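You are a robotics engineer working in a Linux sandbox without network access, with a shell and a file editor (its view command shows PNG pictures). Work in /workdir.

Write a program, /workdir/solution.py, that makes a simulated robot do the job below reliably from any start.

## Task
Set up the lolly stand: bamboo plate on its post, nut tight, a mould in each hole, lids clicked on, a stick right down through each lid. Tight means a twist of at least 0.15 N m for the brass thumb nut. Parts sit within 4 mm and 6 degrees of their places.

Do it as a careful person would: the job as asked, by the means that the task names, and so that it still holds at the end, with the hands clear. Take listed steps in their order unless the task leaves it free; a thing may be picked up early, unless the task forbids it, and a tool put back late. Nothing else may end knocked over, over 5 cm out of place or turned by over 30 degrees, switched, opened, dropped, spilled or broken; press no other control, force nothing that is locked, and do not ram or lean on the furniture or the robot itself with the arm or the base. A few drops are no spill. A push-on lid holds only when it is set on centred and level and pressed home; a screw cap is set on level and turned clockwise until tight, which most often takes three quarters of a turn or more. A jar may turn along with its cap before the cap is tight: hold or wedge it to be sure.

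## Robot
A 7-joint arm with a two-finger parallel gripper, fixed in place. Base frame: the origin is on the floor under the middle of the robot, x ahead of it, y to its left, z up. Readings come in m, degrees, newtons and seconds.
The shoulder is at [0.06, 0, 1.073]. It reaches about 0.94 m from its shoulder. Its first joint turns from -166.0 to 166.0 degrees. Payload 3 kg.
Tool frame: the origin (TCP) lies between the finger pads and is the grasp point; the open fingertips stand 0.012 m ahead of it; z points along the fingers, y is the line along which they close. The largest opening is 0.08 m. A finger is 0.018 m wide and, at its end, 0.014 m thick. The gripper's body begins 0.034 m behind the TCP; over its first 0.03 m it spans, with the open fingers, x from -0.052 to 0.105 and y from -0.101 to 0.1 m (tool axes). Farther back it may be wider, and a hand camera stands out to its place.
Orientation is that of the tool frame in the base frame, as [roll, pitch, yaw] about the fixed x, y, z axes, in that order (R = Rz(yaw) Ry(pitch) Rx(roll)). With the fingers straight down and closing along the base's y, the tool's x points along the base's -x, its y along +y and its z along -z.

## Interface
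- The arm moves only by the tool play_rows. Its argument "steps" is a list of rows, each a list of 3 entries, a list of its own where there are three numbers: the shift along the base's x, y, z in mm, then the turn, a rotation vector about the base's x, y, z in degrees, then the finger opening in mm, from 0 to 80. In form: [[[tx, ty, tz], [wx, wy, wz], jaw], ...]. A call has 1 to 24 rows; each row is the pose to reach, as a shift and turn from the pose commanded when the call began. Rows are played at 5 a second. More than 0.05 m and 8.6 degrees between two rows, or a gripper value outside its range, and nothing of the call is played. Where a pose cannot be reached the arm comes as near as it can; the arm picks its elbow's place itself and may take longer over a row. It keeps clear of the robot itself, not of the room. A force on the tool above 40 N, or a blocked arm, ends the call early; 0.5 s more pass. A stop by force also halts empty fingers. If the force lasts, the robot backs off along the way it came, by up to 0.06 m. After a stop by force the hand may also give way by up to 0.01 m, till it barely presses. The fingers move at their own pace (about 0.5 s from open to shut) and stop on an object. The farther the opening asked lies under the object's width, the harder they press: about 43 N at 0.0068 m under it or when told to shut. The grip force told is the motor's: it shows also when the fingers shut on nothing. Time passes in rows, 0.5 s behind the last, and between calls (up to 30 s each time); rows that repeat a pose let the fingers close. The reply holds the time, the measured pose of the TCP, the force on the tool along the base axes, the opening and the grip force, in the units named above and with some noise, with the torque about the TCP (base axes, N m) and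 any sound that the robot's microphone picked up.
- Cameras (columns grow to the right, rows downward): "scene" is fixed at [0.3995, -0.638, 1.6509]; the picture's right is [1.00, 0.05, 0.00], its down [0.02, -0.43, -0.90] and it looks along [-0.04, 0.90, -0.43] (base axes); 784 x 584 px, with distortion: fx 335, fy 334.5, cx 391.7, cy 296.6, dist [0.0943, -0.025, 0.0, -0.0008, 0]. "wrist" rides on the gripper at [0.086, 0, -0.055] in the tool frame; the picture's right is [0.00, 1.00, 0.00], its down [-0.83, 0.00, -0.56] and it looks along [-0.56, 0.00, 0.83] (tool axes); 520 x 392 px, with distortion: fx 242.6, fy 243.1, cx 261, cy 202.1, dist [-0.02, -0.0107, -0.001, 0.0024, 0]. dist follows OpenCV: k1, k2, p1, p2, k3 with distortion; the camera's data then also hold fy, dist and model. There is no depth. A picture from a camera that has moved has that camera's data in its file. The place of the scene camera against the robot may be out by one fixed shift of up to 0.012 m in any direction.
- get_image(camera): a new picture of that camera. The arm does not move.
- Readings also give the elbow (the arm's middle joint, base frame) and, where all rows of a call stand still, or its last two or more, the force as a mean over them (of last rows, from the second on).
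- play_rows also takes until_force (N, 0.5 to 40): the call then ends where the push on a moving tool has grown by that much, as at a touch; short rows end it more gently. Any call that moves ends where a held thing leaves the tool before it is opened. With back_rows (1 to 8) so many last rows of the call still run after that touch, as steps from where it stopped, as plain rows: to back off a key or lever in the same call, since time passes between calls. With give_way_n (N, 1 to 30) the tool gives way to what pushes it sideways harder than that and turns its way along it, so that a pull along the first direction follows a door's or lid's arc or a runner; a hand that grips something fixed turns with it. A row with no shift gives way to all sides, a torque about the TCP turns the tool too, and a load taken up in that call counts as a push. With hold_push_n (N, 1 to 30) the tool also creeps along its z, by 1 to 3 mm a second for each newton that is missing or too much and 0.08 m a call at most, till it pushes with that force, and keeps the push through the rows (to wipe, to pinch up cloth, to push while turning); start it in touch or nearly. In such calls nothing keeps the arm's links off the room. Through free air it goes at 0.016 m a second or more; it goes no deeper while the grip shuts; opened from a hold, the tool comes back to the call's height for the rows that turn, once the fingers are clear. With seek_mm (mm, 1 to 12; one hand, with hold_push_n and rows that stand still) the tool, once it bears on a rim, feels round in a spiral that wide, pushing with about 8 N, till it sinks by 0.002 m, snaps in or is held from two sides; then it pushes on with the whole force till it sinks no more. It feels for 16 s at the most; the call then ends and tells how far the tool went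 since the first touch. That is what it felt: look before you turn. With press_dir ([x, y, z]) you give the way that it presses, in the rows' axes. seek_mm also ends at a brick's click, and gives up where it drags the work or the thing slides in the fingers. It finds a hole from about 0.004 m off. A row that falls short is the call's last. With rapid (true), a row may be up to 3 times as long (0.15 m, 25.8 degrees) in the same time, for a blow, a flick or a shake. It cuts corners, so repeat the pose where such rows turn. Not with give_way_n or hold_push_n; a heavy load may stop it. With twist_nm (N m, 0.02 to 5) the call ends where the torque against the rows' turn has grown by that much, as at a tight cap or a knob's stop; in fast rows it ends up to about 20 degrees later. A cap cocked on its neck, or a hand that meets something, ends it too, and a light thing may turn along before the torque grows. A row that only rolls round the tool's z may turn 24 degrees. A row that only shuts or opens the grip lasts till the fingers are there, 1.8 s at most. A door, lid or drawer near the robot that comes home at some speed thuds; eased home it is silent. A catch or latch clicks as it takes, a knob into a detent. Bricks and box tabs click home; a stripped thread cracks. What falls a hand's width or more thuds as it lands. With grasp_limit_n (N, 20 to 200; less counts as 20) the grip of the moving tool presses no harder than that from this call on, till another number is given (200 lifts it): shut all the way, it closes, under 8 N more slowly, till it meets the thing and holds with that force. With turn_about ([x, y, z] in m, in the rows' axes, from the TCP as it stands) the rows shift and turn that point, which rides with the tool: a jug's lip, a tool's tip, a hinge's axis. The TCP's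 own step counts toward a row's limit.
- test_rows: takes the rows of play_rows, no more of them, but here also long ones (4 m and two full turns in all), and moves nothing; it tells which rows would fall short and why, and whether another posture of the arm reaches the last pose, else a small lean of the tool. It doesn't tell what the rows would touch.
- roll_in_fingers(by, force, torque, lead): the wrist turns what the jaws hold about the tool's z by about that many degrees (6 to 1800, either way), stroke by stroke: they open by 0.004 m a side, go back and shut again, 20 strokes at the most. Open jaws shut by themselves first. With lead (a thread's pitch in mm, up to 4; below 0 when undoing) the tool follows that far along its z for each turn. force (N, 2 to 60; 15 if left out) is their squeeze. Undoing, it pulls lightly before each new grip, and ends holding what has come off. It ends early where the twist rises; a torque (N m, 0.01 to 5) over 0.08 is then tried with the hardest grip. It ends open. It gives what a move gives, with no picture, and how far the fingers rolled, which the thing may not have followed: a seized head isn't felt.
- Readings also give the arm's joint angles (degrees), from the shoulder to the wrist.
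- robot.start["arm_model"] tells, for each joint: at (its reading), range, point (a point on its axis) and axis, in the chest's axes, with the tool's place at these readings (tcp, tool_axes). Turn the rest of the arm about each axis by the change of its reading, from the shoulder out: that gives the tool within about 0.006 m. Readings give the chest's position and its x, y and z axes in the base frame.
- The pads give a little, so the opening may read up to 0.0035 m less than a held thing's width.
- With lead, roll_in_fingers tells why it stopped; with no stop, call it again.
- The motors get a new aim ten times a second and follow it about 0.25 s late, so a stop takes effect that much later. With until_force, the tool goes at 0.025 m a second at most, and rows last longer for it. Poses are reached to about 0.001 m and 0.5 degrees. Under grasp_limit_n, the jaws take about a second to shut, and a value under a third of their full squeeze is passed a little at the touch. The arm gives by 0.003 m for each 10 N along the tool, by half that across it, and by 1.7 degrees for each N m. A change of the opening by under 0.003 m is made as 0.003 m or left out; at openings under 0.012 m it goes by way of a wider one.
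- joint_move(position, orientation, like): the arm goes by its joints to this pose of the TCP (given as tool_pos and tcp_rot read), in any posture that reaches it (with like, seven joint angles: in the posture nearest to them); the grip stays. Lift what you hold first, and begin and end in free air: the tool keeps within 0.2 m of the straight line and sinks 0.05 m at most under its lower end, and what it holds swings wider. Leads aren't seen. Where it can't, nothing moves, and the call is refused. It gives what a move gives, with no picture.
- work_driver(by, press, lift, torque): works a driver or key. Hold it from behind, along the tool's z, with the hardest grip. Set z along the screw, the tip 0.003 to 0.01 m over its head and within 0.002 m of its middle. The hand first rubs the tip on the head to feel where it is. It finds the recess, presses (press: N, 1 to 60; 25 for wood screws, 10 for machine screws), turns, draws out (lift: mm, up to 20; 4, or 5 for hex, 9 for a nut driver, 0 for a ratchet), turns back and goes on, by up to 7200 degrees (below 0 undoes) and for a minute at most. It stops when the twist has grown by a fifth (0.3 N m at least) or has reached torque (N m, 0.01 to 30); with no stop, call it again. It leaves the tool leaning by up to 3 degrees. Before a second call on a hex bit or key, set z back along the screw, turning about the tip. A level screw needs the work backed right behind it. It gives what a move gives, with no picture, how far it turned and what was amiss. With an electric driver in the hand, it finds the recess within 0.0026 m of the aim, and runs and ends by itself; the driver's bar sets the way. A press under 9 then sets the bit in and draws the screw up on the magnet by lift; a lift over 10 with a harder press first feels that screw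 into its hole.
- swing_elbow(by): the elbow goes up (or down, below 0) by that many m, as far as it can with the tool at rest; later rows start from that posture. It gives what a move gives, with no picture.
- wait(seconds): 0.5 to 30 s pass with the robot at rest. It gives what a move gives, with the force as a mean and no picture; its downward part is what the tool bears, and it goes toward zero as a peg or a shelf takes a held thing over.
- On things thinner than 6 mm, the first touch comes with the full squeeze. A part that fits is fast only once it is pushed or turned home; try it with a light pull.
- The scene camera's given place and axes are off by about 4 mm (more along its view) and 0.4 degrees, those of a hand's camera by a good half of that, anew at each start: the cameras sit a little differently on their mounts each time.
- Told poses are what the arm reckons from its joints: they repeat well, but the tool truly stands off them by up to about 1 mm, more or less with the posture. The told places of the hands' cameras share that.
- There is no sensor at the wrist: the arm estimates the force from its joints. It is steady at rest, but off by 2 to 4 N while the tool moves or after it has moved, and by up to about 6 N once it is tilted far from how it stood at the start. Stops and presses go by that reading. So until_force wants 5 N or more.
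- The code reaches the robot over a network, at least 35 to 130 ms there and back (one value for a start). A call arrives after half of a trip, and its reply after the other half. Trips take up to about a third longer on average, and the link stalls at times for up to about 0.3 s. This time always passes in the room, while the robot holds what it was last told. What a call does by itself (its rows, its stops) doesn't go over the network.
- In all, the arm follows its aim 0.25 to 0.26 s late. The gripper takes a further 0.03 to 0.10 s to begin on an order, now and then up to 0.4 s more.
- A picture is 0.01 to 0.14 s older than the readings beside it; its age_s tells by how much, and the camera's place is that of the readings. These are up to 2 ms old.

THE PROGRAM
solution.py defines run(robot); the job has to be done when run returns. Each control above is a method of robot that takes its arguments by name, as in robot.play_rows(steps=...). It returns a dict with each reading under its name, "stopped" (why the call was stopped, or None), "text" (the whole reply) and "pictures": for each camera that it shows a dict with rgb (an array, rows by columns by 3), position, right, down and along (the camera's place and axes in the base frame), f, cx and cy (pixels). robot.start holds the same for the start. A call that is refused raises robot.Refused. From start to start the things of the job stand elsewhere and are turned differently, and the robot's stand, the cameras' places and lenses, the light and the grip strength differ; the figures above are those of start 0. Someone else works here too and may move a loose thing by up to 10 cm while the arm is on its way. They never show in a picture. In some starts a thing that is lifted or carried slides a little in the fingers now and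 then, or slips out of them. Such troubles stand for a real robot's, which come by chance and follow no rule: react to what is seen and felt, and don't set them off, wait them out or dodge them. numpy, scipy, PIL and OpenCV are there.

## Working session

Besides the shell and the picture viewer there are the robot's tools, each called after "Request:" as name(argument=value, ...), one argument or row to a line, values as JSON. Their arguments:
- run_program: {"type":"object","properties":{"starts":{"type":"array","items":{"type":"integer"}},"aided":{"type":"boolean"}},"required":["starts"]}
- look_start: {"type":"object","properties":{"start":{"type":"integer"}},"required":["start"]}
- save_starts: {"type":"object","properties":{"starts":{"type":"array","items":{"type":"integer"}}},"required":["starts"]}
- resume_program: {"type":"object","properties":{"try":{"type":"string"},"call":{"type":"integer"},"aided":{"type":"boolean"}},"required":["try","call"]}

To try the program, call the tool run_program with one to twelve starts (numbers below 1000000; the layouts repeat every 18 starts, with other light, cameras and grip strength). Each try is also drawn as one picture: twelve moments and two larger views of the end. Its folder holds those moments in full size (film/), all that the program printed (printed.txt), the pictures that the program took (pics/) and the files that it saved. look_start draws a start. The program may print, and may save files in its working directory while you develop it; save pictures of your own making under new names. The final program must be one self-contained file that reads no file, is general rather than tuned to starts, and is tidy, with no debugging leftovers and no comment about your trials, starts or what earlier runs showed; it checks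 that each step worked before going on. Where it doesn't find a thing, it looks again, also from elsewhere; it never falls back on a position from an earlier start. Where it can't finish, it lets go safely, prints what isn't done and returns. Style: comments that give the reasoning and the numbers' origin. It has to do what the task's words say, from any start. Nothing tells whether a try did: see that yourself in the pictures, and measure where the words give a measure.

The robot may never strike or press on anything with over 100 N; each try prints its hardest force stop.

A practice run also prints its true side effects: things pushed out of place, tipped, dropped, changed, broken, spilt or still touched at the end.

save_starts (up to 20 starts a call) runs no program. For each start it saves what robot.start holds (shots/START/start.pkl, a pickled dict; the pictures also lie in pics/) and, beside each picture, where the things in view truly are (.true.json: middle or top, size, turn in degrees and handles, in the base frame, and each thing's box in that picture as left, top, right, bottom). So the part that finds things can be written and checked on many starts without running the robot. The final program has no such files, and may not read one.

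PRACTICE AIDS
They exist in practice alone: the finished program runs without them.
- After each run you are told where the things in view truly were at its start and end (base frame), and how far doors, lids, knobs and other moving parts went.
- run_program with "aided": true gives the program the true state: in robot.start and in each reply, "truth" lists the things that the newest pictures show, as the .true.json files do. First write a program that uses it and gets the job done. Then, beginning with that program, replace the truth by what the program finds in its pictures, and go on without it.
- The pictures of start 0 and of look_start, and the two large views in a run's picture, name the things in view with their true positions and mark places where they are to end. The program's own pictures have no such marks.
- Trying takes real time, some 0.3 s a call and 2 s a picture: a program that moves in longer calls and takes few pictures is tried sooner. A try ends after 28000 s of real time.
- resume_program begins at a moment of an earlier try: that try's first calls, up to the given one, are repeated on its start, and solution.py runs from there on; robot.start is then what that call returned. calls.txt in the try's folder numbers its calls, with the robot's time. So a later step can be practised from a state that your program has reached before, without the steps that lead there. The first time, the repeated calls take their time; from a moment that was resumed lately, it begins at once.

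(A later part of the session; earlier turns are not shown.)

Request:
run_program(
  starts=[2,4,7,8,11,14],
  aided=true,
)

```text
start 2: the program ran to its end; ended at 372 s after 224 calls; force stops 0; side effects: none; picture: runs/029_start2/film.png
truly, at the start (base frame, m): lolly stand middle [0.153, 0.527, 0.933], turned -22.0 degrees; bamboo plate middle [0.182, 0.345, 0.904], turned 0.0 degrees; lolly mould middle [-0.039, 0.453, 0.939], turned -1.0 degrees; lolly stick middle [0.452, 0.555, 0.967], turned 90.0 degrees; lolly mould middle [-0.079, 0.377, 0.939], turned 21.0 degrees; lolly stick middle [0.42, 0.555, 0.967], turned 90.0 degrees; lolly mould middle [0.001, 0.719, 0.939], turned -13.0 degrees; lolly stick middle [0.38, 0.555, 0.967], turned 90.0 degrees; lolly mould middle [-0.034, 0.517, 0.939], turned 75.0 degrees; lolly stick middle [0.344, 0.555, 0.967], turned 90.0 degrees; brass thumb nut middle [0.122, 0.41, 0.907], turned -4.0 degrees; slotted lid middle [0.362, 0.363, 0.911], turned 8.0 degrees; slotted lid middle [0.446, 0.401, 0.911], turned -19.0 degrees; slotted lid middle [0.347, 0.459, 0.911], turned 0.0 degrees; slotted lid middle [0.407, 0.469, 0.911], turned 9.0 degrees; dried date middle [0.256, 0.652, 0.915], turned -5.0 degrees
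truly, at the end (base frame, m): lolly stand middle [0.153, 0.527, 0.933], turned -22.0 degrees; bamboo plate middle [0.153, 0.527, 0.95], turned -21.0 degrees; lolly mould middle [-0.039, 0.453, 0.939], turned -1.0 degrees; lolly stick middle [0.452, 0.555, 0.967], turned 90.0 degrees; lolly mould middle [-0.079, 0.377, 0.939], turned 21.0 degrees; lolly stick middle [0.42, 0.555, 0.967], turned 90.0 degrees; lolly mould middle [0.001, 0.719, 0.939], turned -13.0 degrees; lolly stick middle [0.38, 0.555, 0.967], turned 90.0 degrees; lolly mould middle [-0.034, 0.517, 0.939], turned 75.0 degrees; lolly stick middle [0.344, 0.555, 0.967], turned 90.0 degrees; brass thumb nut middle [-0.06, 0.186, 0.053], turned -77.0 degrees; slotted lid middle [0.362, 0.363, 0.911], turned 8.0 degrees; slotted lid middle [0.446, 0.401, 0.911], turned -19.0 degrees; slotted lid middle [0.347, 0.459, 0.911], turned 0.0 degrees; slotted lid middle [0.407, 0.469, 0.911], turned 9.0 degrees; dried date middle [0.256, 0.652, 0.915], turned -5.0 degrees
ould, mould, lid, lid, lid, lid, stick, stick, stick, stick

start 4: the program ran to its end; ended at 1440 s after 720 calls; force stops 0; side effects: none; picture: runs/029_start4/film.png
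truly, at the start (base frame, m): lolly stand middle [0.307, 0.529, 0.933], turned -56.0 degrees; bamboo plate middle [0.258, 0.422, 0.904], turned -48.0 degrees; lolly mould middle [0.077, 0.622, 0.939], turned 75.0 degrees; lolly stick middle [0.571, 0.355, 0.967], turned 45.0 degrees; lolly mould middle [0.107, 0.701, 0.939], turned -62.0 degrees; lolly stick middle [0.548, 0.379, 0.967], turned 45.0 degrees; lolly mould middle [0.4, 0.779, 0.939], turned 128.0 degrees; lolly stick middle [0.52, 0.406, 0.967], turned 45.0 degrees; lolly mould middle [0.183, 0.723, 0.939], turned -112.0 degrees; lolly stick middle [0.495, 0.432, 0.967], turned 45.0 degrees; brass thumb nut middle [0.13, 0.545, 0.907], turned -39.0 degrees; slotted lid middle [0.384, 0.312, 0.911], turned -35.0 degrees; slotted lid middle [0.44, 0.235, 0.911], turned -22.0 degrees; slotted lid middle [0.429, 0.382, 0.911], turned -31.0 degrees; slotted lid middle [0.506, 0.301, 0.911], turned -44.0 degrees
truly, at the end (base frame, m): lolly stand middle [0.307, 0.528, 0.933], turned -56.0 degrees; bamboo plate middle [0.307, 0.529, 0.95], turned -56.0 degrees; lolly mould middle [0.255, 0.606, 0.949], turned -43.0 degrees; lolly stick middle [0.571, 0.355, 0.967], turned 45.0 degrees; lolly mould middle [0.33, 0.493, 0.949], turned 4.0 degrees; lolly stick middle [0.548, 0.379, 0.967], turned 45.0 degrees; lolly mould middle [0.283, 0.564, 0.949], turned 132.0 degrees; lolly stick middle [0.413, 0.402, 0.931], turned -151.0 degrees; lolly mould middle [0.358, 0.45, 0.949], turned 82.0 degrees; lolly stick middle [0.36, 0.45, 0.977], turned 33.0 degrees; brass thumb nut middle [0.307, 0.528, 0.961], turned -58.0 degrees; slotted lid middle [0.358, 0.45, 0.991], turned 33.0 degrees; slotted lid middle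 [0.283, 0.564, 0.991], turned 34.0 degrees; slotted lid middle [0.255, 0.606, 0.991], turned 33.0 degrees; slotted lid middle [0.33, 0.493, 0.991], turned 35.0 degrees; teaspoon middle [0.605, 0.435, 0.907], turned -37.0 degrees
UT lean 96 hand [0.  4.1 0. ]
Not done: stick, stick, stick

start 7: the program ran to its end; ended at 1317 s after 714 calls; force stops 0; side effects: none; picture: runs/029_start7/film.png
truly, at the start (base frame, m): lolly stand middle [0.361, 0.551, 0.933], turned -47.0 degrees; bamboo plate middle [0.254, 0.425, 0.904], turned -41.0 degrees; lolly mould middle [0.119, 0.601, 0.939], turned -35.0 degrees; lolly stick middle [0.571, 0.356, 0.967], turned 45.0 degrees; lolly mould middle [0.084, 0.666, 0.939], turned 152.0 degrees; lolly stick middle [0.548, 0.379, 0.967], turned 45.0 degrees; lolly mould middle [0.261, 0.706, 0.939], turned 119.0 degrees; lolly stick middle [0.52, 0.406, 0.967], turned 45.0 degrees; lolly mould middle [0.153, 0.696, 0.939], turned -126.0 degrees; lolly stick middle [0.494, 0.432, 0.967], turned 45.0 degrees; brass thumb nut middle [0.187, 0.609, 0.907], turned 162.0 degrees; slotted lid middle [0.374, 0.299, 0.911], turned -41.0 degrees; slotted lid middle [0.438, 0.256, 0.911], turned -63.0 degrees; slotted lid middle [0.389, 0.402, 0.911], turned -45.0 degrees; slotted lid middle [0.462, 0.353, 0.911], turned -67.0 degrees
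truly, at the end (base frame, m): lolly stand middle [0.361, 0.551, 0.933], turned -47.0 degrees; bamboo plate middle [0.36, 0.551, 0.95], turned -47.0 degrees; lolly mould middle [0.225, 0.458, 0.918], turned -23.0 degrees; lolly stick middle [0.215, 0.432, 0.918], turned 148.0 degrees; lolly mould middle [0.296, 0.618, 0.949], turned 92.0 degrees; lolly stick middle [0.297, 0.619, 0.976], turned -160.0 degrees; lolly mould middle [0.423, 0.484, 0.949], turned 93.0 degrees; lolly stick middle [0.332, 0.583, 0.977], turned 44.0 degrees; lolly mould middle [0.332, 0.582, 0.949], turned 177.0 degrees; lolly stick middle [0.424, 0.485, 0.977], turned 43.0 degrees; brass thumb nut middle [0.361, 0.551, 0.961], turned 146.0 degrees; slotted lid middle [0.21, 0.419, 0.922], turned 153.0 degrees; slotted lid middle [0.332, 0.582, 0.991], turned -137.0 degrees; slotted lid middle [0.296, 0.618, 0.991], turned -160.0 degrees; slotted lid middle [0.423, 0.484, 0.991], turned -137.0 degrees; dried date middle [0.501, 0.563, 0.915], turned -50.0 degrees
 0.81 gla 0.69 gla 0.54 gla 0.54
The lolly stand is set up.

start 8: the program ran to its end; ended at 982 s after 540 calls; force stops 0; side effects: lolly stick2 is still touched; picture: runs/029_start8/film.png
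truly, at the start (base frame, m): lolly stand middle [0.488, 0.48, 0.933], turned -47.0 degrees; bamboo plate middle [0.356, 0.345, 0.904], turned -43.0 degrees; lolly mould middle [0.37, 0.599, 0.939], turned 6.0 degrees; lolly stick middle [0.712, 0.285, 0.967], turned 45.0 degrees; lolly mould middle [0.188, 0.531, 0.939], turned 25.0 degrees; lolly stick middle [0.689, 0.308, 0.967], turned 45.0 degrees; lolly mould middle [0.492, 0.672, 0.939], turned 148.0 degrees; lolly stick middle [0.661, 0.336, 0.967], turned 45.0 degrees; lolly mould middle [0.239, 0.572, 0.939], turned 120.0 degrees; lolly stick middle [0.636, 0.361, 0.967], turned 45.0 degrees; brass thumb nut middle [0.231, 0.451, 0.907], turned 9.0 degrees; slotted lid middle [0.53, 0.249, 0.911], turned -30.0 degrees; slotted lid middle [0.584, 0.18, 0.911], turned -24.0 degrees; slotted lid middle [0.577, 0.312, 0.911], turned -28.0 degrees; slotted lid middle [0.635, 0.232, 0.911], turned -47.0 degrees
truly, at the end (base frame, m): lolly stand middle [0.487, 0.479, 0.933], turned -47.0 degrees; bamboo plate middle [0.488, 0.479, 0.95], turned -47.0 degrees; lolly mould middle [0.551, 0.411, 0.949], turned 9.0 degrees; lolly stick middle [0.712, 0.285, 0.967], turned 45.0 degrees; lolly mould middle [0.425, 0.547, 0.949], turned -49.0 degrees; lolly stick middle [0.689, 0.308, 0.967], turned 45.0 degrees; lolly mould middle [0.516, 0.448, 0.949], turned 111.0 degrees; lolly stick middle [0.451, 0.411, 1.114], turned 37.0 degrees; lolly mould middle [0.459, 0.509, 0.949], turned 63.0 degrees; lolly stick middle [0.551, 0.412, 0.977], turned 44.0 degrees; brass thumb nut middle [0.487, 0.479, 0.961], turned -8.0 degrees; slotted lid middle [0.551, 0.411, 0.991], turned 44.0 degrees; slotted lid middle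 [0.459, 0.509, 0.991], turned 43.0 degrees; slotted lid middle [0.516, 0.448, 0.991], turned 52.0 degrees; dried date middle [0.642, 0.492, 0.915], turned -50.0 degrees; drinking glass middle [0.59, 0.605, 0.955], turned -45.0 degrees
the arm fell short of its aim
Not done: stick, stick, stick

start 11: the program ran to its end; ended at 726 s after 379 calls; force stops 0; side effects: none; picture: runs/029_start11/film.png
truly, at the start (base frame, m): lolly stand middle [0.466, 0.591, 0.933], turned -50.0 degrees; bamboo plate middle [0.355, 0.462, 0.904], turned -46.0 degrees; lolly mould middle [0.215, 0.685, 0.939], turned -35.0 degrees; lolly stick middle [0.677, 0.391, 0.967], turned 45.0 degrees; lolly mould middle [0.172, 0.738, 0.939], turned 36.0 degrees; lolly stick middle [0.654, 0.414, 0.967], turned 45.0 degrees; lolly mould middle [0.311, 0.616, 0.939], turned 42.0 degrees; lolly stick middle [0.626, 0.442, 0.967], turned 45.0 degrees; lolly mould middle [0.318, 0.763, 0.939], turned -1.0 degrees; lolly stick middle [0.6, 0.467, 0.967], turned 45.0 degrees; brass thumb nut middle [0.177, 0.548, 0.907], turned 27.0 degrees; slotted lid middle [0.481, 0.445, 0.911], turned -47.0 degrees; slotted lid middle [0.476, 0.298, 0.911], turned -24.0 degrees; slotted lid middle [0.508, 0.364, 0.911], turned -30.0 degrees; slotted lid middle [0.582, 0.319, 0.911], turned -50.0 degrees
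truly, at the end (base frame, m): lolly stand middle [0.467, 0.591, 0.933], turned -50.0 degrees; bamboo plate middle [0.467, 0.591, 0.95], turned -50.0 degrees; lolly mould middle [0.492, 0.559, 0.949], turned -107.0 degrees; lolly mould middle [0.439, 0.624, 0.949], turned -23.0 degrees; lolly mould middle [0.527, 0.521, 0.949], turned 23.0 degrees; lolly stick middle [0.626, 0.442, 0.967], turned 45.0 degrees; lolly mould middle [0.543, 0.66, 0.917], turned -81.0 degrees; lolly stick middle [0.6, 0.467, 0.967], turned 45.0 degrees; brass thumb nut middle [0.467, 0.591, 0.961], turned 0.0 degrees; slotted lid middle [0.481, 0.445, 0.911], turned -47.0 degrees; slotted lid middle [0.476, 0.298, 0.911], turned -24.0 degrees; slotted lid middle [0.508, 0.364, 0.911], turned -30.0 degrees; slotted lid middle [0.582, 0.319, 0.911], turned -50.0 degrees; dried date middle [0.607, 0.598, 0.915], turned -51.0 degrees; drinking glass middle [0.558, 0.713, 0.955], turned -44.0 degrees; dried date middle [0.623, 0.613, 0.914], turned -43.0 degrees
done: mould, lid, lid, lid, lid, stick, stick, stick, stick

start 14: the program ran to its end; ended at 2146 s after 1040 calls; force stops 0; side effects: none; picture: runs/029_start14/film.png
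truly, at the start (base frame, m): lolly stand middle [0.329, 0.42, 0.933], turned -46.0 degrees; bamboo plate middle [0.209, 0.361, 0.904], turned -42.0 degrees; lolly mould middle [0.339, 0.567, 0.939], turned 59.0 degrees; lolly stick middle [0.571, 0.285, 0.967], turned 45.0 degrees; lolly mould middle [0.126, 0.662, 0.939], turned -10.0 degrees; lolly stick middle [0.548, 0.308, 0.967], turned 45.0 degrees; lolly mould middle [0.261, 0.595, 0.939], turned 51.0 degrees; lolly stick middle [0.52, 0.336, 0.967], turned 45.0 degrees; lolly mould middle [0.082, 0.62, 0.939], turned 130.0 degrees; lolly stick middle [0.494, 0.361, 0.967], turned 45.0 degrees; brass thumb nut middle [0.037, 0.546, 0.907], turned 124.0 degrees; slotted lid middle [0.349, 0.208, 0.911], turned -28.0 degrees; slotted lid middle [0.448, 0.178, 0.911], turned -42.0 degrees; slotted lid middle [0.439, 0.292, 0.911], turned -66.0 degrees; slotted lid middle [0.522, 0.252, 0.911], turned -51.0 degrees
truly, at the end (base frame, m): lolly stand middle [0.328, 0.419, 0.933], turned -46.0 degrees; bamboo plate middle [0.328, 0.419, 0.95], turned -46.0 degrees; lolly mould middle [0.392, 0.352, 0.949], turned 33.0 degrees; lolly stick middle [0.298, 0.448, 0.976], turned 35.0 degrees; lolly mould middle [0.299, 0.448, 0.949], turned 45.0 degrees; lolly stick middle [0.358, 0.388, 0.976], turned 45.0 degrees; lolly mould middle [0.358, 0.388, 0.949], turned -28.0 degrees; lolly stick middle [0.432, 0.346, 0.911], turned 47.0 degrees; lolly mould middle [0.263, 0.487, 0.949], turned 43.0 degrees; lolly stick middle [0.392, 0.351, 0.977], turned 45.0 degrees; brass thumb nut middle [0.328, 0.419, 0.961], turned 135.0 degrees; slotted lid middle [0.392, 0.352, 0.991], turned 44.0 degrees; slotted lid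 middle [0.358, 0.388, 0.991], turned 44.0 degrees; slotted lid middle [0.299, 0.448, 0.991], turned -145.0 degrees; slotted lid middle [0.263, 0.487, 0.991], turned 43.0 degrees; dried date middle [0.502, 0.492, 0.915], turned -49.0 degrees
truly, parts that move: kitchen scale tare button slides from 0 (shut) to 2 (open) mm: -0 at the start, -0 to -0 on the way, -0 at the end
ving up: the same step has failed too often
Not done: stick
```

```bash
cd /workdir && ls && wc -l src/*.py && cat rep.sh lq.sh lg.sh rw.sh && ./rep.sh 029 160 6
```

```text
build.py
cal0.npy
code_a.txt
code_light.txt
code_slow.txt
dev.py
ds.py
ed.py
lg.sh
lq.sh
ls_starts.py
m.py
meas.py
meas2.py
mech.py
mk_res.py
mont.py
o0.txt
o1.txt
pics
rep.sh
runs
rw.sh
shots
show.py
slides.py
solution.py
src
src_013
src_020
start0
starts.txt
t1.py
t10.py
t11.py
t12.py
t13.py
t14.py
t15.py
t16.py
t17.py
t18.py
t19.py
t2.py
t20.py
t21.py
t22.py
t23.py
t24.py
t25.py
t26.py
t27.py
t28.py
t29.py
t3.py
t30.py
t31.py
t32.py
t33.py
t34.py
t4.py
t5.py
t6.py
t7.py
t8.py
t9.py
v
   149 src/a_base.py
   225 src/b_arm.py
    99 src/c_view.py
   125 src/d_things.py
   165 src/e_fit.py
   272 src/f_find.py
   112 src/g_bench.py
   151 src/g_plan.py
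   258 src/h_hand.py
   422 src/h_job.py
    28 src/x_drop.py
    14 src/x_env.py
    72 src/x_log.py
    13 src/x_nut.py
    23 src/x_probe.py
    15 src/x_reach.py
    18 src/x_survey.py
   130 src/x_truthjob.py
  2291 total
#!/bin/bash
# rep.sh PREFIX : short account of each try
for d in $(ls -d runs/$1_start* | sort -V); do
  echo "== ${d#runs/} $(tail -1 $d/out.txt | cut -c1-80) t=$(grep -o 't=[0-9]*' $d/out.txt | tail -1 | cut -c3-) stops=$(grep -c 'torque grew' $d/rows.txt) proof=$(grep -c 'proves_tight>roll' $d/rows.txt) seek=$(grep -c seek_mm $d/rows.txt) jm=$(grep -c ' join ' $d/rows.txt)"
  grep -E "^   !|RESEAT|PRESS|SLID|Error|Giving|line [0-9]+" $d/out.txt | sed 's/  */ /g' | cut -c1-${2:-130} | head -${3:-12}
done
#!/bin/bash
# lq.sh RUN FROM TO : only what concerns recoveries
./lg.sh $1 ${2:-0} ${3:-999} "sighted|follow_load|lean [0-3]\.[0-9] ?$|measured (stand|plate)|calib|ended early|push|NOT THERE \(last fit [a-z]+ 0\.[012]|lean [0-3]\.[0-9] ERR .* tilt [0-3]$|lower [a-z]+ -?[0-3]\.|choose [a-z]+ \[.*direct|close_on dz -?0\.[0-9] open ([2345][0-9]|[12])\.|could not be" | sed -E '/survey/s/ (rac|lid|sti|mou|nut|pla) 0\.[0-9]+//g; s/ yaw [-0-9.]+//; s/ t=[0-9]+ cpu=[0-9]+//; s/^[0-9]+\///; s/ \(last fit.* ([0-9.]+)\)/ \1/; s/secure DONE True/OK/; s/ can be seen and gripped//' | uniq | cut -c1-120
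#!/bin/bash
# lg.sh RUN FROMPIC TOPIC
awk -v a=$2 -v b=$3 '{split($1,x,"/"); if(x[2]!="")p=x[2]+0; if(p>=a&&p<=b&&$1!="Setback")print}' runs/${1/_/_start}/out.txt | sed 's/  */ /g; s/\[ /[/g; s/ \]/]/g; s/ gla 0\...//g; s/; the commanded pose is now the measured one//; s/is not where it should be/NOT THERE/' | grep -vE "${4:-^$}" | cut -c1-400
#!/bin/bash
# rw.sh RUN FROMCALL TOCALL
awk -v a=$2 -v b=$3 '$1>=a&&$1<=b' runs/${1/_/_start}/rows.txt | sed -E 's/  */ /g; s/, /,/g; s/_asm>//; s/>_pl//; s/_ins>//; s/ play / /; s/the force on the tool changed by as much.*; /FELT /; s/ \[\]$//; s/ \{\}//' | cut -c1-${4:-260}
== 029_start2 Not done: nut, mould, mould, mould, mould, lid, lid, lid, lid, stick, stick, sti t=238 stops=0 proof=0 seek=0 jm=1
 ! DROP nut row 21 of 22
 ! a move ended early (the held thing left the tool) (last fit nut 0.83)
 ! the nut is not where it should be (last fit nut 0.17)
 ! the plate had to come off for the nut (last fit plate 0.96)
 ! no loose nut can be seen and gripped (last fit plate 0.97)
 ! no loose nut can be seen and gripped (last fit glass 0.38)
== 029_start4 Not done: stick, stick, stick t=1008 stops=1 proof=2 seek=1 jm=2
 ! DROP nut row 2 of 31
 ! a move ended early (the held thing left the tool) (last fit nut 0.81)
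 ! the nut is not where it should be (last fit nut 0.15)
 ! DROP mould row 22 of 34
 ! a move ended early (the held thing left the tool) (last fit mould 0.82)
 ! something is in the way over the seat (last fit plate 0.96)
== 029_start7 The lolly stand is set up. t=1291 stops=1 proof=3 seek=1 jm=2
42/17 follow_load SLID ERR [-0.7 0.7 0.7] yaw 0.5 tilt 0
 ! DROP lid row 20 of 34
 ! a move ended early (the held thing left the tool) (last fit lid 0.83)
 ! the lid is not where it should be (last fit lid 0.17)
 ! DROP lid row 21 of 44
 ! a move ended early (the held thing left the tool) (last fit lid 0.91)
== 029_start8 Not done: stick, stick, stick t=740 stops=1 proof=1 seek=0 jm=1
 ! DROP mould row 7 of 25
 ! a move ended early (the held thing left the tool) (last fit mould 0.84)
 ! the mould is not where it should be (last fit mould 0.10)
 ! DROP lid row 22 of 25
 ! a move ended early (the held thing left the tool) (last fit lid 0.81)
 ! the lid is not where it should be (last fit lid 0.14)
== 029_start11 Not done: mould, lid, lid, lid, lid, stick, stick, stick, stick t=497 stops=1 proof=6 seek=2 jm=2
 ! a move ended early (stopped in row 22: the held thing left the tool; the commanded pose is now the measured one) (last fit mould 0.79)
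 ! the mould is not where it should be (last fit mould 0.18)
 ! DROP mould row 4 of 6
 ! a move ended early (the held thing left the tool) (last fit mould 0.82)
 ! the mould is not where it should be (last fit mould 0.15)
 ! no loose mould can be seen and gripped (last fit mould 0.91)
== 029_start14 Not done: stick t=1962 stops=1 proof=3 seek=1 jm=8
 ! DROP nut row 21 of 34
 ! a move ended early (the held thing left the tool) (last fit nut 0.88)
 ! the nut is not where it should be (last fit nut 0.15)
 ! DROP mould row 9 of 23
 ! a move ended early (the held thing left the tool) (last fit mould 0.74)
 ! the mould is not where it should be (last fit mould 0.14)
```

```bash
cd /workdir && cat src/h_job.py
```

```text
# ---------------------------------------------------------------------------- the job
class Job(Handler):
    """The steps of the assembly, each with its check."""

    ATTEMPTS = 10
    RECEIVER = {"plate": "stand", "nut": "plate", "mould": "plate", "lid": "mould", "stick": "lid"}
    TWIST = 0.27            # N m: the task's 0.15 and the usual error of the arm's estimate
    PROOF_TURN = 60         # more than one ridge of the knurl and the give of the thread
    NUT_GRIP = 0.014        # so the fingertips, 12 mm ahead of the grip, stay 2 mm over the plate
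    LID_PUSH = 25           # push fits take up to 24 N
    GAP = 0.006             # a part is lined up this far over what takes it

    def __init__(self, robot):
        super().__init__(robot)
        self.surveys = 0
        self.plate_rest = None  # where the plate lay at first
        self.begun = set()      # the steps for which a part has been fetched
        self.clicked = set()    # the places whose lid was heard to click

    # ------------------------------------------------------------------------ getting to know
    def calibrate(self, plate):
        """Fits the camera's mounting to pictures of the plate from all round. True if it fits."""
        out, sure = bearing(plate.pose.p - self.arm.shoulder), 0.8
        view = self.look_from(Pose(plate.pose.p + 0.3 * UP, hand_axes(out)))
        plate = fit(plate, [view], ON_WORKTOP, search=14)
        if plate.support < sure:
            return False
        views = [self.look_from(Pose(plate.pose.p + 0.16 * UP, hand_axes(out + swing)))
                 for swing in (180, 90, 0, -70)]
        for _ in range(2):
            plate = fit(plate, views, ON_WORKTOP, eye=self.eye)
        if plate.support < sure:
            self.eye.mount = upright()
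            return False
        # The plate lies at the front of the work area.
        self.plate_rest = plate.pose
        self.bench.centre = plate.pose.p + 0.12 * turn([0, 0, out])[:, 0]
        return True

    def find_work(self):
        """Looks round from high up for the plate, first steeply and then farther afield."""
        spot = np.r_[self.arm.aim.p[:2], WORKTOP + 0.35]
        out = bearing(spot - self.arm.shoulder)
        self.arm.jaw = 0.08
        for tilt, swing in product((0, -25, 10), (0, 55, -55, 110, -100)):
            view = self.look_from(Pose(spot, hand_axes(out + swing, tilt)))
            for plate in surest(find(STANDING["plate"], [view], spot, 0.7)):
                if plate.support > 0.85 and self.calibrate(plate):
                    return
        raise Setback("the plate is not to be seen")

    def survey(self):
        """Goes once round over the work area; each time the camera faces another way."""
        self.notice_loss()
        self.rise(0.27)
        if not self.held:
            self.arm.jaw = 0.08
        shoulder, centre = self.arm.shoulder, self.bench.centre
        out, reach = bearing(centre - shoulder), apart(centre, shoulder)
        skew = (0, 25, -25)[self.surveys % 3]
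        self.surveys += 1
        near, far = reach - 0.12, min(reach + 0.09, 0.71)       # the reach with the fingers down
        stations = [(near, 26), *product([far], (30, 15, 0, -15, -30)), (near, -26), (near, 0)]
        views = [self.look_from(upright(*shoulder[:2], WORKTOP + 0.27, out + angle)
                                @ Pose(np.array([radius, 0, 0]), hand_axes(skew, 12)))
                 for radius, angle in stations]
        self.bench.update(views, self.held)

    # ------------------------------------------------------------------------ one part
    def targets(self, kind, x):
        """The (cost, pose) pairs in which a part may be let go at its seat."""
        if kind == "stick":     # it slides down by itself from where a slanting hand must stop
            slot = self.bench.fitted["lid", x]
            return [(short / 0.015, self.bench.seated(kind, x, yaw).pose.raised(short))
                    for short in np.linspace(0, 0.06, 5) for yaw in (slot, slot + 180)]
        # With the slots across the plate, the hand will have room between the sticks.
        return [(abs(wrap(yaw - 90, 180)) / 3 if kind == "lid" else 0.0,
                 self.bench.seated(kind, x, yaw).pose)
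                for yaw in range(0, 360, 180 if kind == "plate" else 10)]

    def plan(self, thing, x):
        """The cost, the grasp, and whether the part can go to the seat without a stop.

        Otherwise it is first put down in a better way or, failing that, drawn into the open.
        """
        arm, kind, blocks = self.arm, thing.kind, self.bench.blocks(but=thing)
        if not (thing.fallen and kind in ROUND):
            seats = self.targets(kind, x)
            cost, grasp = best_grasp(arm, thing, lambda _: seats, DEPTH[kind] + 0.008, blocks,
                                     self.failed)
            if grasp:
                return cost, grasp, True
        rests = partial(resting_poses, self.free_places(thing), thing)
        cost, grasp = best_grasp(arm, thing, rests, 0.03, blocks, self.failed)
        if grasp is None and (thing.fallen or kind in ("nut", "lid")):
            cost, grasp = best_drag(arm, thing, blocks, self.failed)
        return cost + 30, grasp, False

    def choose(self, kind, x):
        """The loose part of this kind to go for next, with its plan."""
        things = self.bench.all_loose(kind)
        things += [thing.reversed for thing in things if kind == "stick" and thing.fallen]
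        plans = []
        for thing in things:
            cost, grasp, direct = self.plan(thing, x)
            # Fallen parts come first, since they may be in the way, then the nearest, so that
            # none is carried over another. Doubtful finds and earlier failures come last.
            radius = 0.02 + thing.fallen * thing.shape.height / 2
            failures = sum(apart(hand.p, thing.middle) < radius for hand in self.failed)
            cost += (-80 * thing.astray + 30 * apart(thing.middle, self.bench.stand.p)
                     + 400 * max(0, 0.5 + 0.2 * thing.astray - thing.support) + 40 * failures)
            plans += [(cost, thing, grasp, direct)] if grasp else []
        if not plans:
            raise Setback(f"no loose {kind} can be seen and gripped")
        return min(plans, key=lambda plan: plan[0])[1:]

    def fetch(self, kind, x, anyhow=False):
        """Ends with a part in the hand, held so that it can go to this seat unless anyhow is set."""
        for _ in range(8):
            thing, grasp, direct = self.choose(kind, x)
            if grasp.drag is not None:
                self.drag(thing, grasp)
            elif self.pick(thing, grasp):
                if direct or anyhow:
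                    return
                self.put_down()
        raise Setback(f"the {kind} does not come to lie handily")

    def align(self, receiver, x, views):
        """Measures what takes a part, and lets the stand's known pose follow it."""
        bench = self.bench
        expected = bench.seated(receiver, x if SHAPES[receiver].count > 1 else 0.0)
        seen = self.measured(expected, views, ON_WORKTOP).pose
        bench.stand = bench.stand.shifted(seen.p - expected.pose.p)
        if receiver in ("stand", "plate"):
            bench.stand = Pose(bench.stand.p, seen.R)
        elif receiver == "lid":
            bench.fitted["lid", x] = seen.yaw - bench.stand.yaw

    def easiest_target(self, x):
        """The pose in which the held part is best brought to its seat."""
        kind = self.held.kind
        target = best_target(self.arm, self.grasp, self.targets(kind, x), DEPTH[kind] + self.GAP,
                             self.bench.blocks(), self.arm.aim)[1]
        if target is None:
            self.put_down()
            raise Setback("the seat cannot be reached with this grip")
        return target

    def entry(self, target):
        """The hand's pose with the held part over its target, just outside of what takes it."""
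        level = WORKTOP + SEAT[self.held.kind] + DEPTH[self.held.kind] + self.GAP
        return target.at_height(level) @ self.grasp.hand

    def enter(self, target):
        """Lines the held part up and lowers it. Returns how far over the target it bears."""
        arm = self.arm
        for _ in range(3):
            over = self.entry(target)
            arm.move(over.raised(max(0.001, arm.aim.p[2] - over.p[2])))
            if arm.feel(over, force=8, step=0.005) and arm.pose.p[2] > over.p[2] + 0.005:
                arm.move(arm.aim.raised(0.02))
                self.put_down()
                raise Setback("something is in the way over the seat")
            if not self.follow_load(self.look()):
                break
        return self.lower(target)

    def tap_in(self, target):
        """Finds the slot with a stick by tapping, since rubbing would swivel it in the fingers."""
        for offset in ([0, 0], [0, 0], [0, 0.003], [0, -0.003], [0.003, 0], [-0.003, 0],
                       [0, 0.006], [0, -0.006]):
            self.enter(target @ upright(*offset))
            depth = self.entry(target).p[2] - self.GAP - self.arm.pose.p[2]
            if depth > 0.02:        # well past the lid's boss
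                return
            self.arm.move(self.arm.aim.raised(self.GAP + max(0, depth)))
            if abs(depth) < 0.005:      # a touch on the boss tells how far the stick stands out
                self.held = replace(self.held, pose=self.held.pose @ upright(z=depth))
        raise Setback("the stick does not find the slot")

    def bring(self, kind, x):
        """Carries the held part to its seat, and measures both from close by."""
        views = self.two_looks(self.entry(self.easiest_target(x)), 0.035)
        self.follow_load(views[-1])
        self.align(self.RECEIVER[kind], x, views)

    def insert(self, kind, x):
        """Sets the held part on its seat and lets go of it."""
        arm, target = self.arm, self.easiest_target(x)
        if kind == "stick":
            self.tap_in(target)
        elif self.enter(target) > 0.004 + THREAD * (kind == "nut"):     # it has met a rim
            arm.play([arm.aim] * 3, hold_push_n=8, seek_mm=4, press_dir=[0, 0, -1])
            arm.aim = arm.pose
        with suppress(Setback):     # from here on the part may be fast, so it has to be let go
            if kind == "nut":
                self.start_thread(target)
            elif kind == "lid":
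                arm.set_jaw(0)
                self.push_lid(x, self.LID_PUSH)
        self.release()
        if target.p[2] > WORKTOP + SEAT[kind] + 0.001:
            self.press(Thing(kind, target), x)

    def push_lid(self, x, force):
        """Pushes straight down, eases off and listens. The arm gives 3 mm for each 10 N."""
        arm, rest = self.arm, self.arm.aim
        arm.feel(rest.raised(-0.0006 * force), force, step=0.002)
        arm.play(arm.between(arm.aim, rest, 0.01))
        if "snap" in arm.sounds:
            self.clicked.add(x)

    def start_thread(self, target):
        """Gives the nut a first eighth of a turn about the stud, however it is held."""
        pivot, hand = target.p, self.arm.aim
        poses = [moved(hand, np.r_[0, 0, 0, -angle * UP], pivot) for angle in range(7, 50, 7)]
        blocks = self.bench.blocks()
        self.arm.play(list(takewhile(
            lambda pose: strain(self.arm, pose, self.width + JAW_PLAY, 0.03, blocks) < np.inf,
            poses)))

    def free_arc(self, nut, jaw):
        """The heading at which the hand's longest free turn about the nut begins, and its span."""
        middle = bearing(nut.middle - self.arm.shoulder) - np.mean(self.arm.roll_range)
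        headings = middle + np.arange(150, -151, -10)
        blocks = [b for b in self.bench.blocks(but=nut) if b.top > WORKTOP + STUD_TOP + 0.002]
        hands = [Pose(nut.pose(self.NUT_GRIP * UP), hand_axes(heading)) for heading in headings]
        runs = ndimage.label([clearance(h(hand_points(jaw)), blocks) > 0.004 for h in hands])[0]
        if not runs.any():
            raise Setback("there is no room to turn the nut")
        free = headings[runs == np.bincount(runs[runs > 0]).argmax()]
        return free[0], max(free[0] - free[-1], 10)

    def proves_tight(self):
        """Turns the gripped nut on in small steps. True once it can take no more.

        The arm's torque reading scatters by as much as the 0.15 N m that is asked for. A nut
        whose knurl pries the hardest grip open, or that drags the stand round, has taken more.
        """
        arm, least = self.arm, self.arm.opening
        plate = self.bench.seated("plate")
        for _ in range(self.PROOF_TURN // 6):
            seen = fit(plate, [self.look()], freedom([0.002, 0.002, 0], [0, 0, 10]), search=14)
            if seen.support < FOUND or abs(wrap(seen.pose.yaw - plate.pose.yaw)) > 2:
                return True
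            arm.roll(6)
            least = min(least, arm.opening)
            if arm.opening > least + 0.00035:       # half the height of the knurl
                return True
        return False

    def tighten(self, seen):
        """Runs the nut down stroke by stroke, slowly towards the end, till it is tight."""
        arm, nut = self.arm, self.bench.seated("nut")
        arm.jaw = jaw = GRIP_WIDTH["nut"] + JAW_PLAY
        heading, span = self.free_arc(nut, jaw)
        home = Pose(np.r_[seen.middle[:2], nut.pose.p[2] + self.NUT_GRIP], hand_axes(heading))
        left, stopped = np.clip(seen.pose.p[2] - nut.pose.p[2], 0, THREAD), False
        self.travel(home.raised(0.03))
        for _ in range(14 + int(THREAD / PITCH * 360 / span)):      # some stops are false alarms
            arm.move(home.raised(left), step=0.01)
            arm.set_jaw(0)
            if not self.holds(GRIP_WIDTH["nut"]):
                arm.set_jaw(jaw)
                raise Setback("the fingers missed the nut")
            nearly = left < 1.5 * PITCH
            if not (stopped and nearly):
                stopped = arm.roll(span, 11 if nearly else arm.ROW_ROLL, twist_nm=self.TWIST)
            elif self.proves_tight():
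                arm.set_jaw(jaw)
                return
            else:
                stopped = False
            arm.set_jaw(jaw)
            angle = heading - arm.split(arm.aim)[0]
            arm.roll(-angle)
            left = max(0, left - PITCH * angle / 360)
        raise Setback("the nut does not get tight")

    def above(self, part, gap):
        """The handiest pose with the fingertips this far over a seated part.

        Looking across the plate, the camera sees the part against the plain worktop.
        """
        top, blocks = part.pose(UP * (part.shape.height + 0.012 + gap)), self.bench.blocks(but=part)
        now, across = self.arm.split(self.arm.aim)[0], self.bench.stand.yaw + 90
        poses = [(tilt / 10 + abs(wrap(across + skew - now)) / 180 + abs(wrap(skew, 180)) / 20,
                  Pose(top, hand_axes(across + skew, tilt)))
                 for tilt, skew in product((0, 15, 30), range(0, 360, 30))]
        return min(poses, key=lambda pair: pair[0] + strain(
            self.arm, pair[1], self.arm.jaw, 0.02, blocks))[1]

    def inspect(self, kind, x):
        """The part on its seat as seen from two sides, and whether it is home."""
        def home():     # the task allows 4 mm and 6 degrees; a quarter is left for the measuring
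            miss = np.linalg.norm(seen.middle - self.bench.seated(kind, x).middle)
            return miss < 0.003 and seen.pose.lean < 4.5

        part = Thing(kind, self.targets(kind, x)[0][1])
        self.arm.jaw = 0.08
        views = self.two_looks(self.above(part, 0.025), 0.01)
        # Less of its outline stands out here; an empty seat shows no more than a quarter.
        seen = self.measured(part, views, freedom([0.002, 0.002, 0.004], [2, 2, 4]), enough=0.4)
        self.bench.forget(seen)
        if kind in ("plate", "nut") or not home():
            with suppress(Setback):     # pushing or twisting may have shifted the whole stand
                self.align("lid" if kind == "stick" else "plate", x, views)
        return seen, home()

    def press(self, part, x):
        """Presses a part home with the fingertips: shut on a lid or stick, else astride."""
        self.arm.jaw = 0.0 if part.kind in ("lid", "stick") else 0.02
        hand, proud = self.above(part, 0), part.pose.p[2] - WORKTOP - SEAT[part.kind]
        self.travel(hand.raised(0.015))
        if self.arm.feel(hand.raised(-proud - 0.007)) and part.kind == "lid":
            self.push_lid(x, self.LID_PUSH + 5)
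        self.arm.move(hand.raised(0.015))

    def reseat(self, part, x):
        """Lifts a part that sits askew a little, and sets it on again."""
        seats = self.targets(part.kind, x)
        grasp = best_grasp(self.arm, part, lambda _: seats, DEPTH[part.kind] + self.GAP,
                           self.bench.blocks(but=part), self.failed)[1]
        if grasp and self.pick(part, grasp):
            self.insert(part.kind, x)

    def secure(self, kind, x):
        """Makes sure that the part on this seat is home and fast."""
        seen, home = self.inspect(kind, x)
        if kind == "nut":
            if seen.fallen:
                self.reseat(seen, x)
                seen, home = self.inspect(kind, x)
            self.tighten(seen)
            seen, home = self.inspect(kind, x)
        else:
            covered = kind == "lid" and ("stick", x) in self.bench.fitted
            if not covered and not (home and (kind != "lid" or x in self.clicked)):
                self.press(seen, x)
                seen, home = self.inspect(kind, x)
            if not home:
                self.reseat(seen, x)
                seen, home = self.inspect(kind, x)
        if not home:
            raise Setback(f"the {kind} does not go home")
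        self.bench.fitted[kind, x] = (seen.pose.yaw - self.bench.stand.yaw) * (kind != "plate")

    def sits(self, kind, x):
        """Whether a part is on this seat already: one that slipped may have fallen into place."""
        with suppress(Setback):
            return (kind, x) in self.begun and bool(self.inspect(kind, x))
        return False

    def make_way(self, kind):
        """A nut that has slipped may be under the plate. Then that comes off, and the nut out."""
        bench, plate, nuts = self.bench, self.bench.seated("plate"), self.bench.all_loose("nut")
        if kind == "plate" and any(clearance(nut.body, plate.blocks) < 0.01 for nut in nuts):
            self.fetch("nut", 0.0, anyhow=True)
            self.put_down()
        elif (kind == "nut" and (kind, 0.0) in self.begun
              and not any(self.plan(nut, 0.0)[1] for nut in surest(nuts))):
            swing = self.plate_rest.yaw - plate.pose.yaw
            rest = self.plate_rest @ upright(yaw=wrap(swing, 180) - swing)
            grasp = best_grasp(self.arm, plate, lambda _: [(0.0, rest)], 0.03,
                               bench.blocks(but=plate), self.failed)[1]
            if grasp and self.pick(plate, grasp):
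                bench.fitted, self.begun, self.origin = {}, set(), rest
                self.put_down()
                raise Setback("the plate had to come off for the nut")

    def mount(self, kind, x):
        self.arm.sounds = ""
        if self.held and self.held.kind != kind:
            self.put_down()
        if self.held or not self.sits(kind, x):
            if not self.held:
                self.make_way(kind)
                self.fetch(kind, x)
            self.begun.add((kind, x))
            self.bring(kind, x)
            self.insert(kind, x)
        self.secure(kind, x)

    # ------------------------------------------------------------------------ the whole
    def assemble(self):
        """Each round begins with a survey; the last one is the check that all still holds."""
        self.find_work()
        rounds = Counter()
        while rounds[len(self.bench.missing)] < self.ATTEMPTS:
            rounds[len(self.bench.missing)] += 1
            try:
                self.survey()
                if not self.bench.missing:
                    return
                for kind, x in self.bench.missing:
                    self.mount(kind, x)
            except (Setback, self.robot.Refused) as setback:
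                print(f"Setback: {setback}")
        raise Setback("the same step has failed too often")

    def withdraw(self):
        """Sets down what is still in the hand and takes the hand clear."""
        self.notice_loss()
        if self.held:
            with suppress(Setback, self.robot.Refused):
                self.put_down()
        if self.held and not self.notice_loss():        # else on whatever is right below
            self.arm.feel(self.arm.aim.at_height(WORKTOP), step=0.005)
            self.release()
        self.rise(0.25)


def run(robot):
    job = Job(robot)
    for stage in (job.assemble, job.withdraw):
        try:
            stage()
        except (Setback, robot.Refused) as setback:
            print(f"Giving up: {setback}")
    missing = ", ".join(kind for kind, _ in job.bench.missing)
    print(f"Not done: {missing}" if missing else "The lolly stand is set up.")
```

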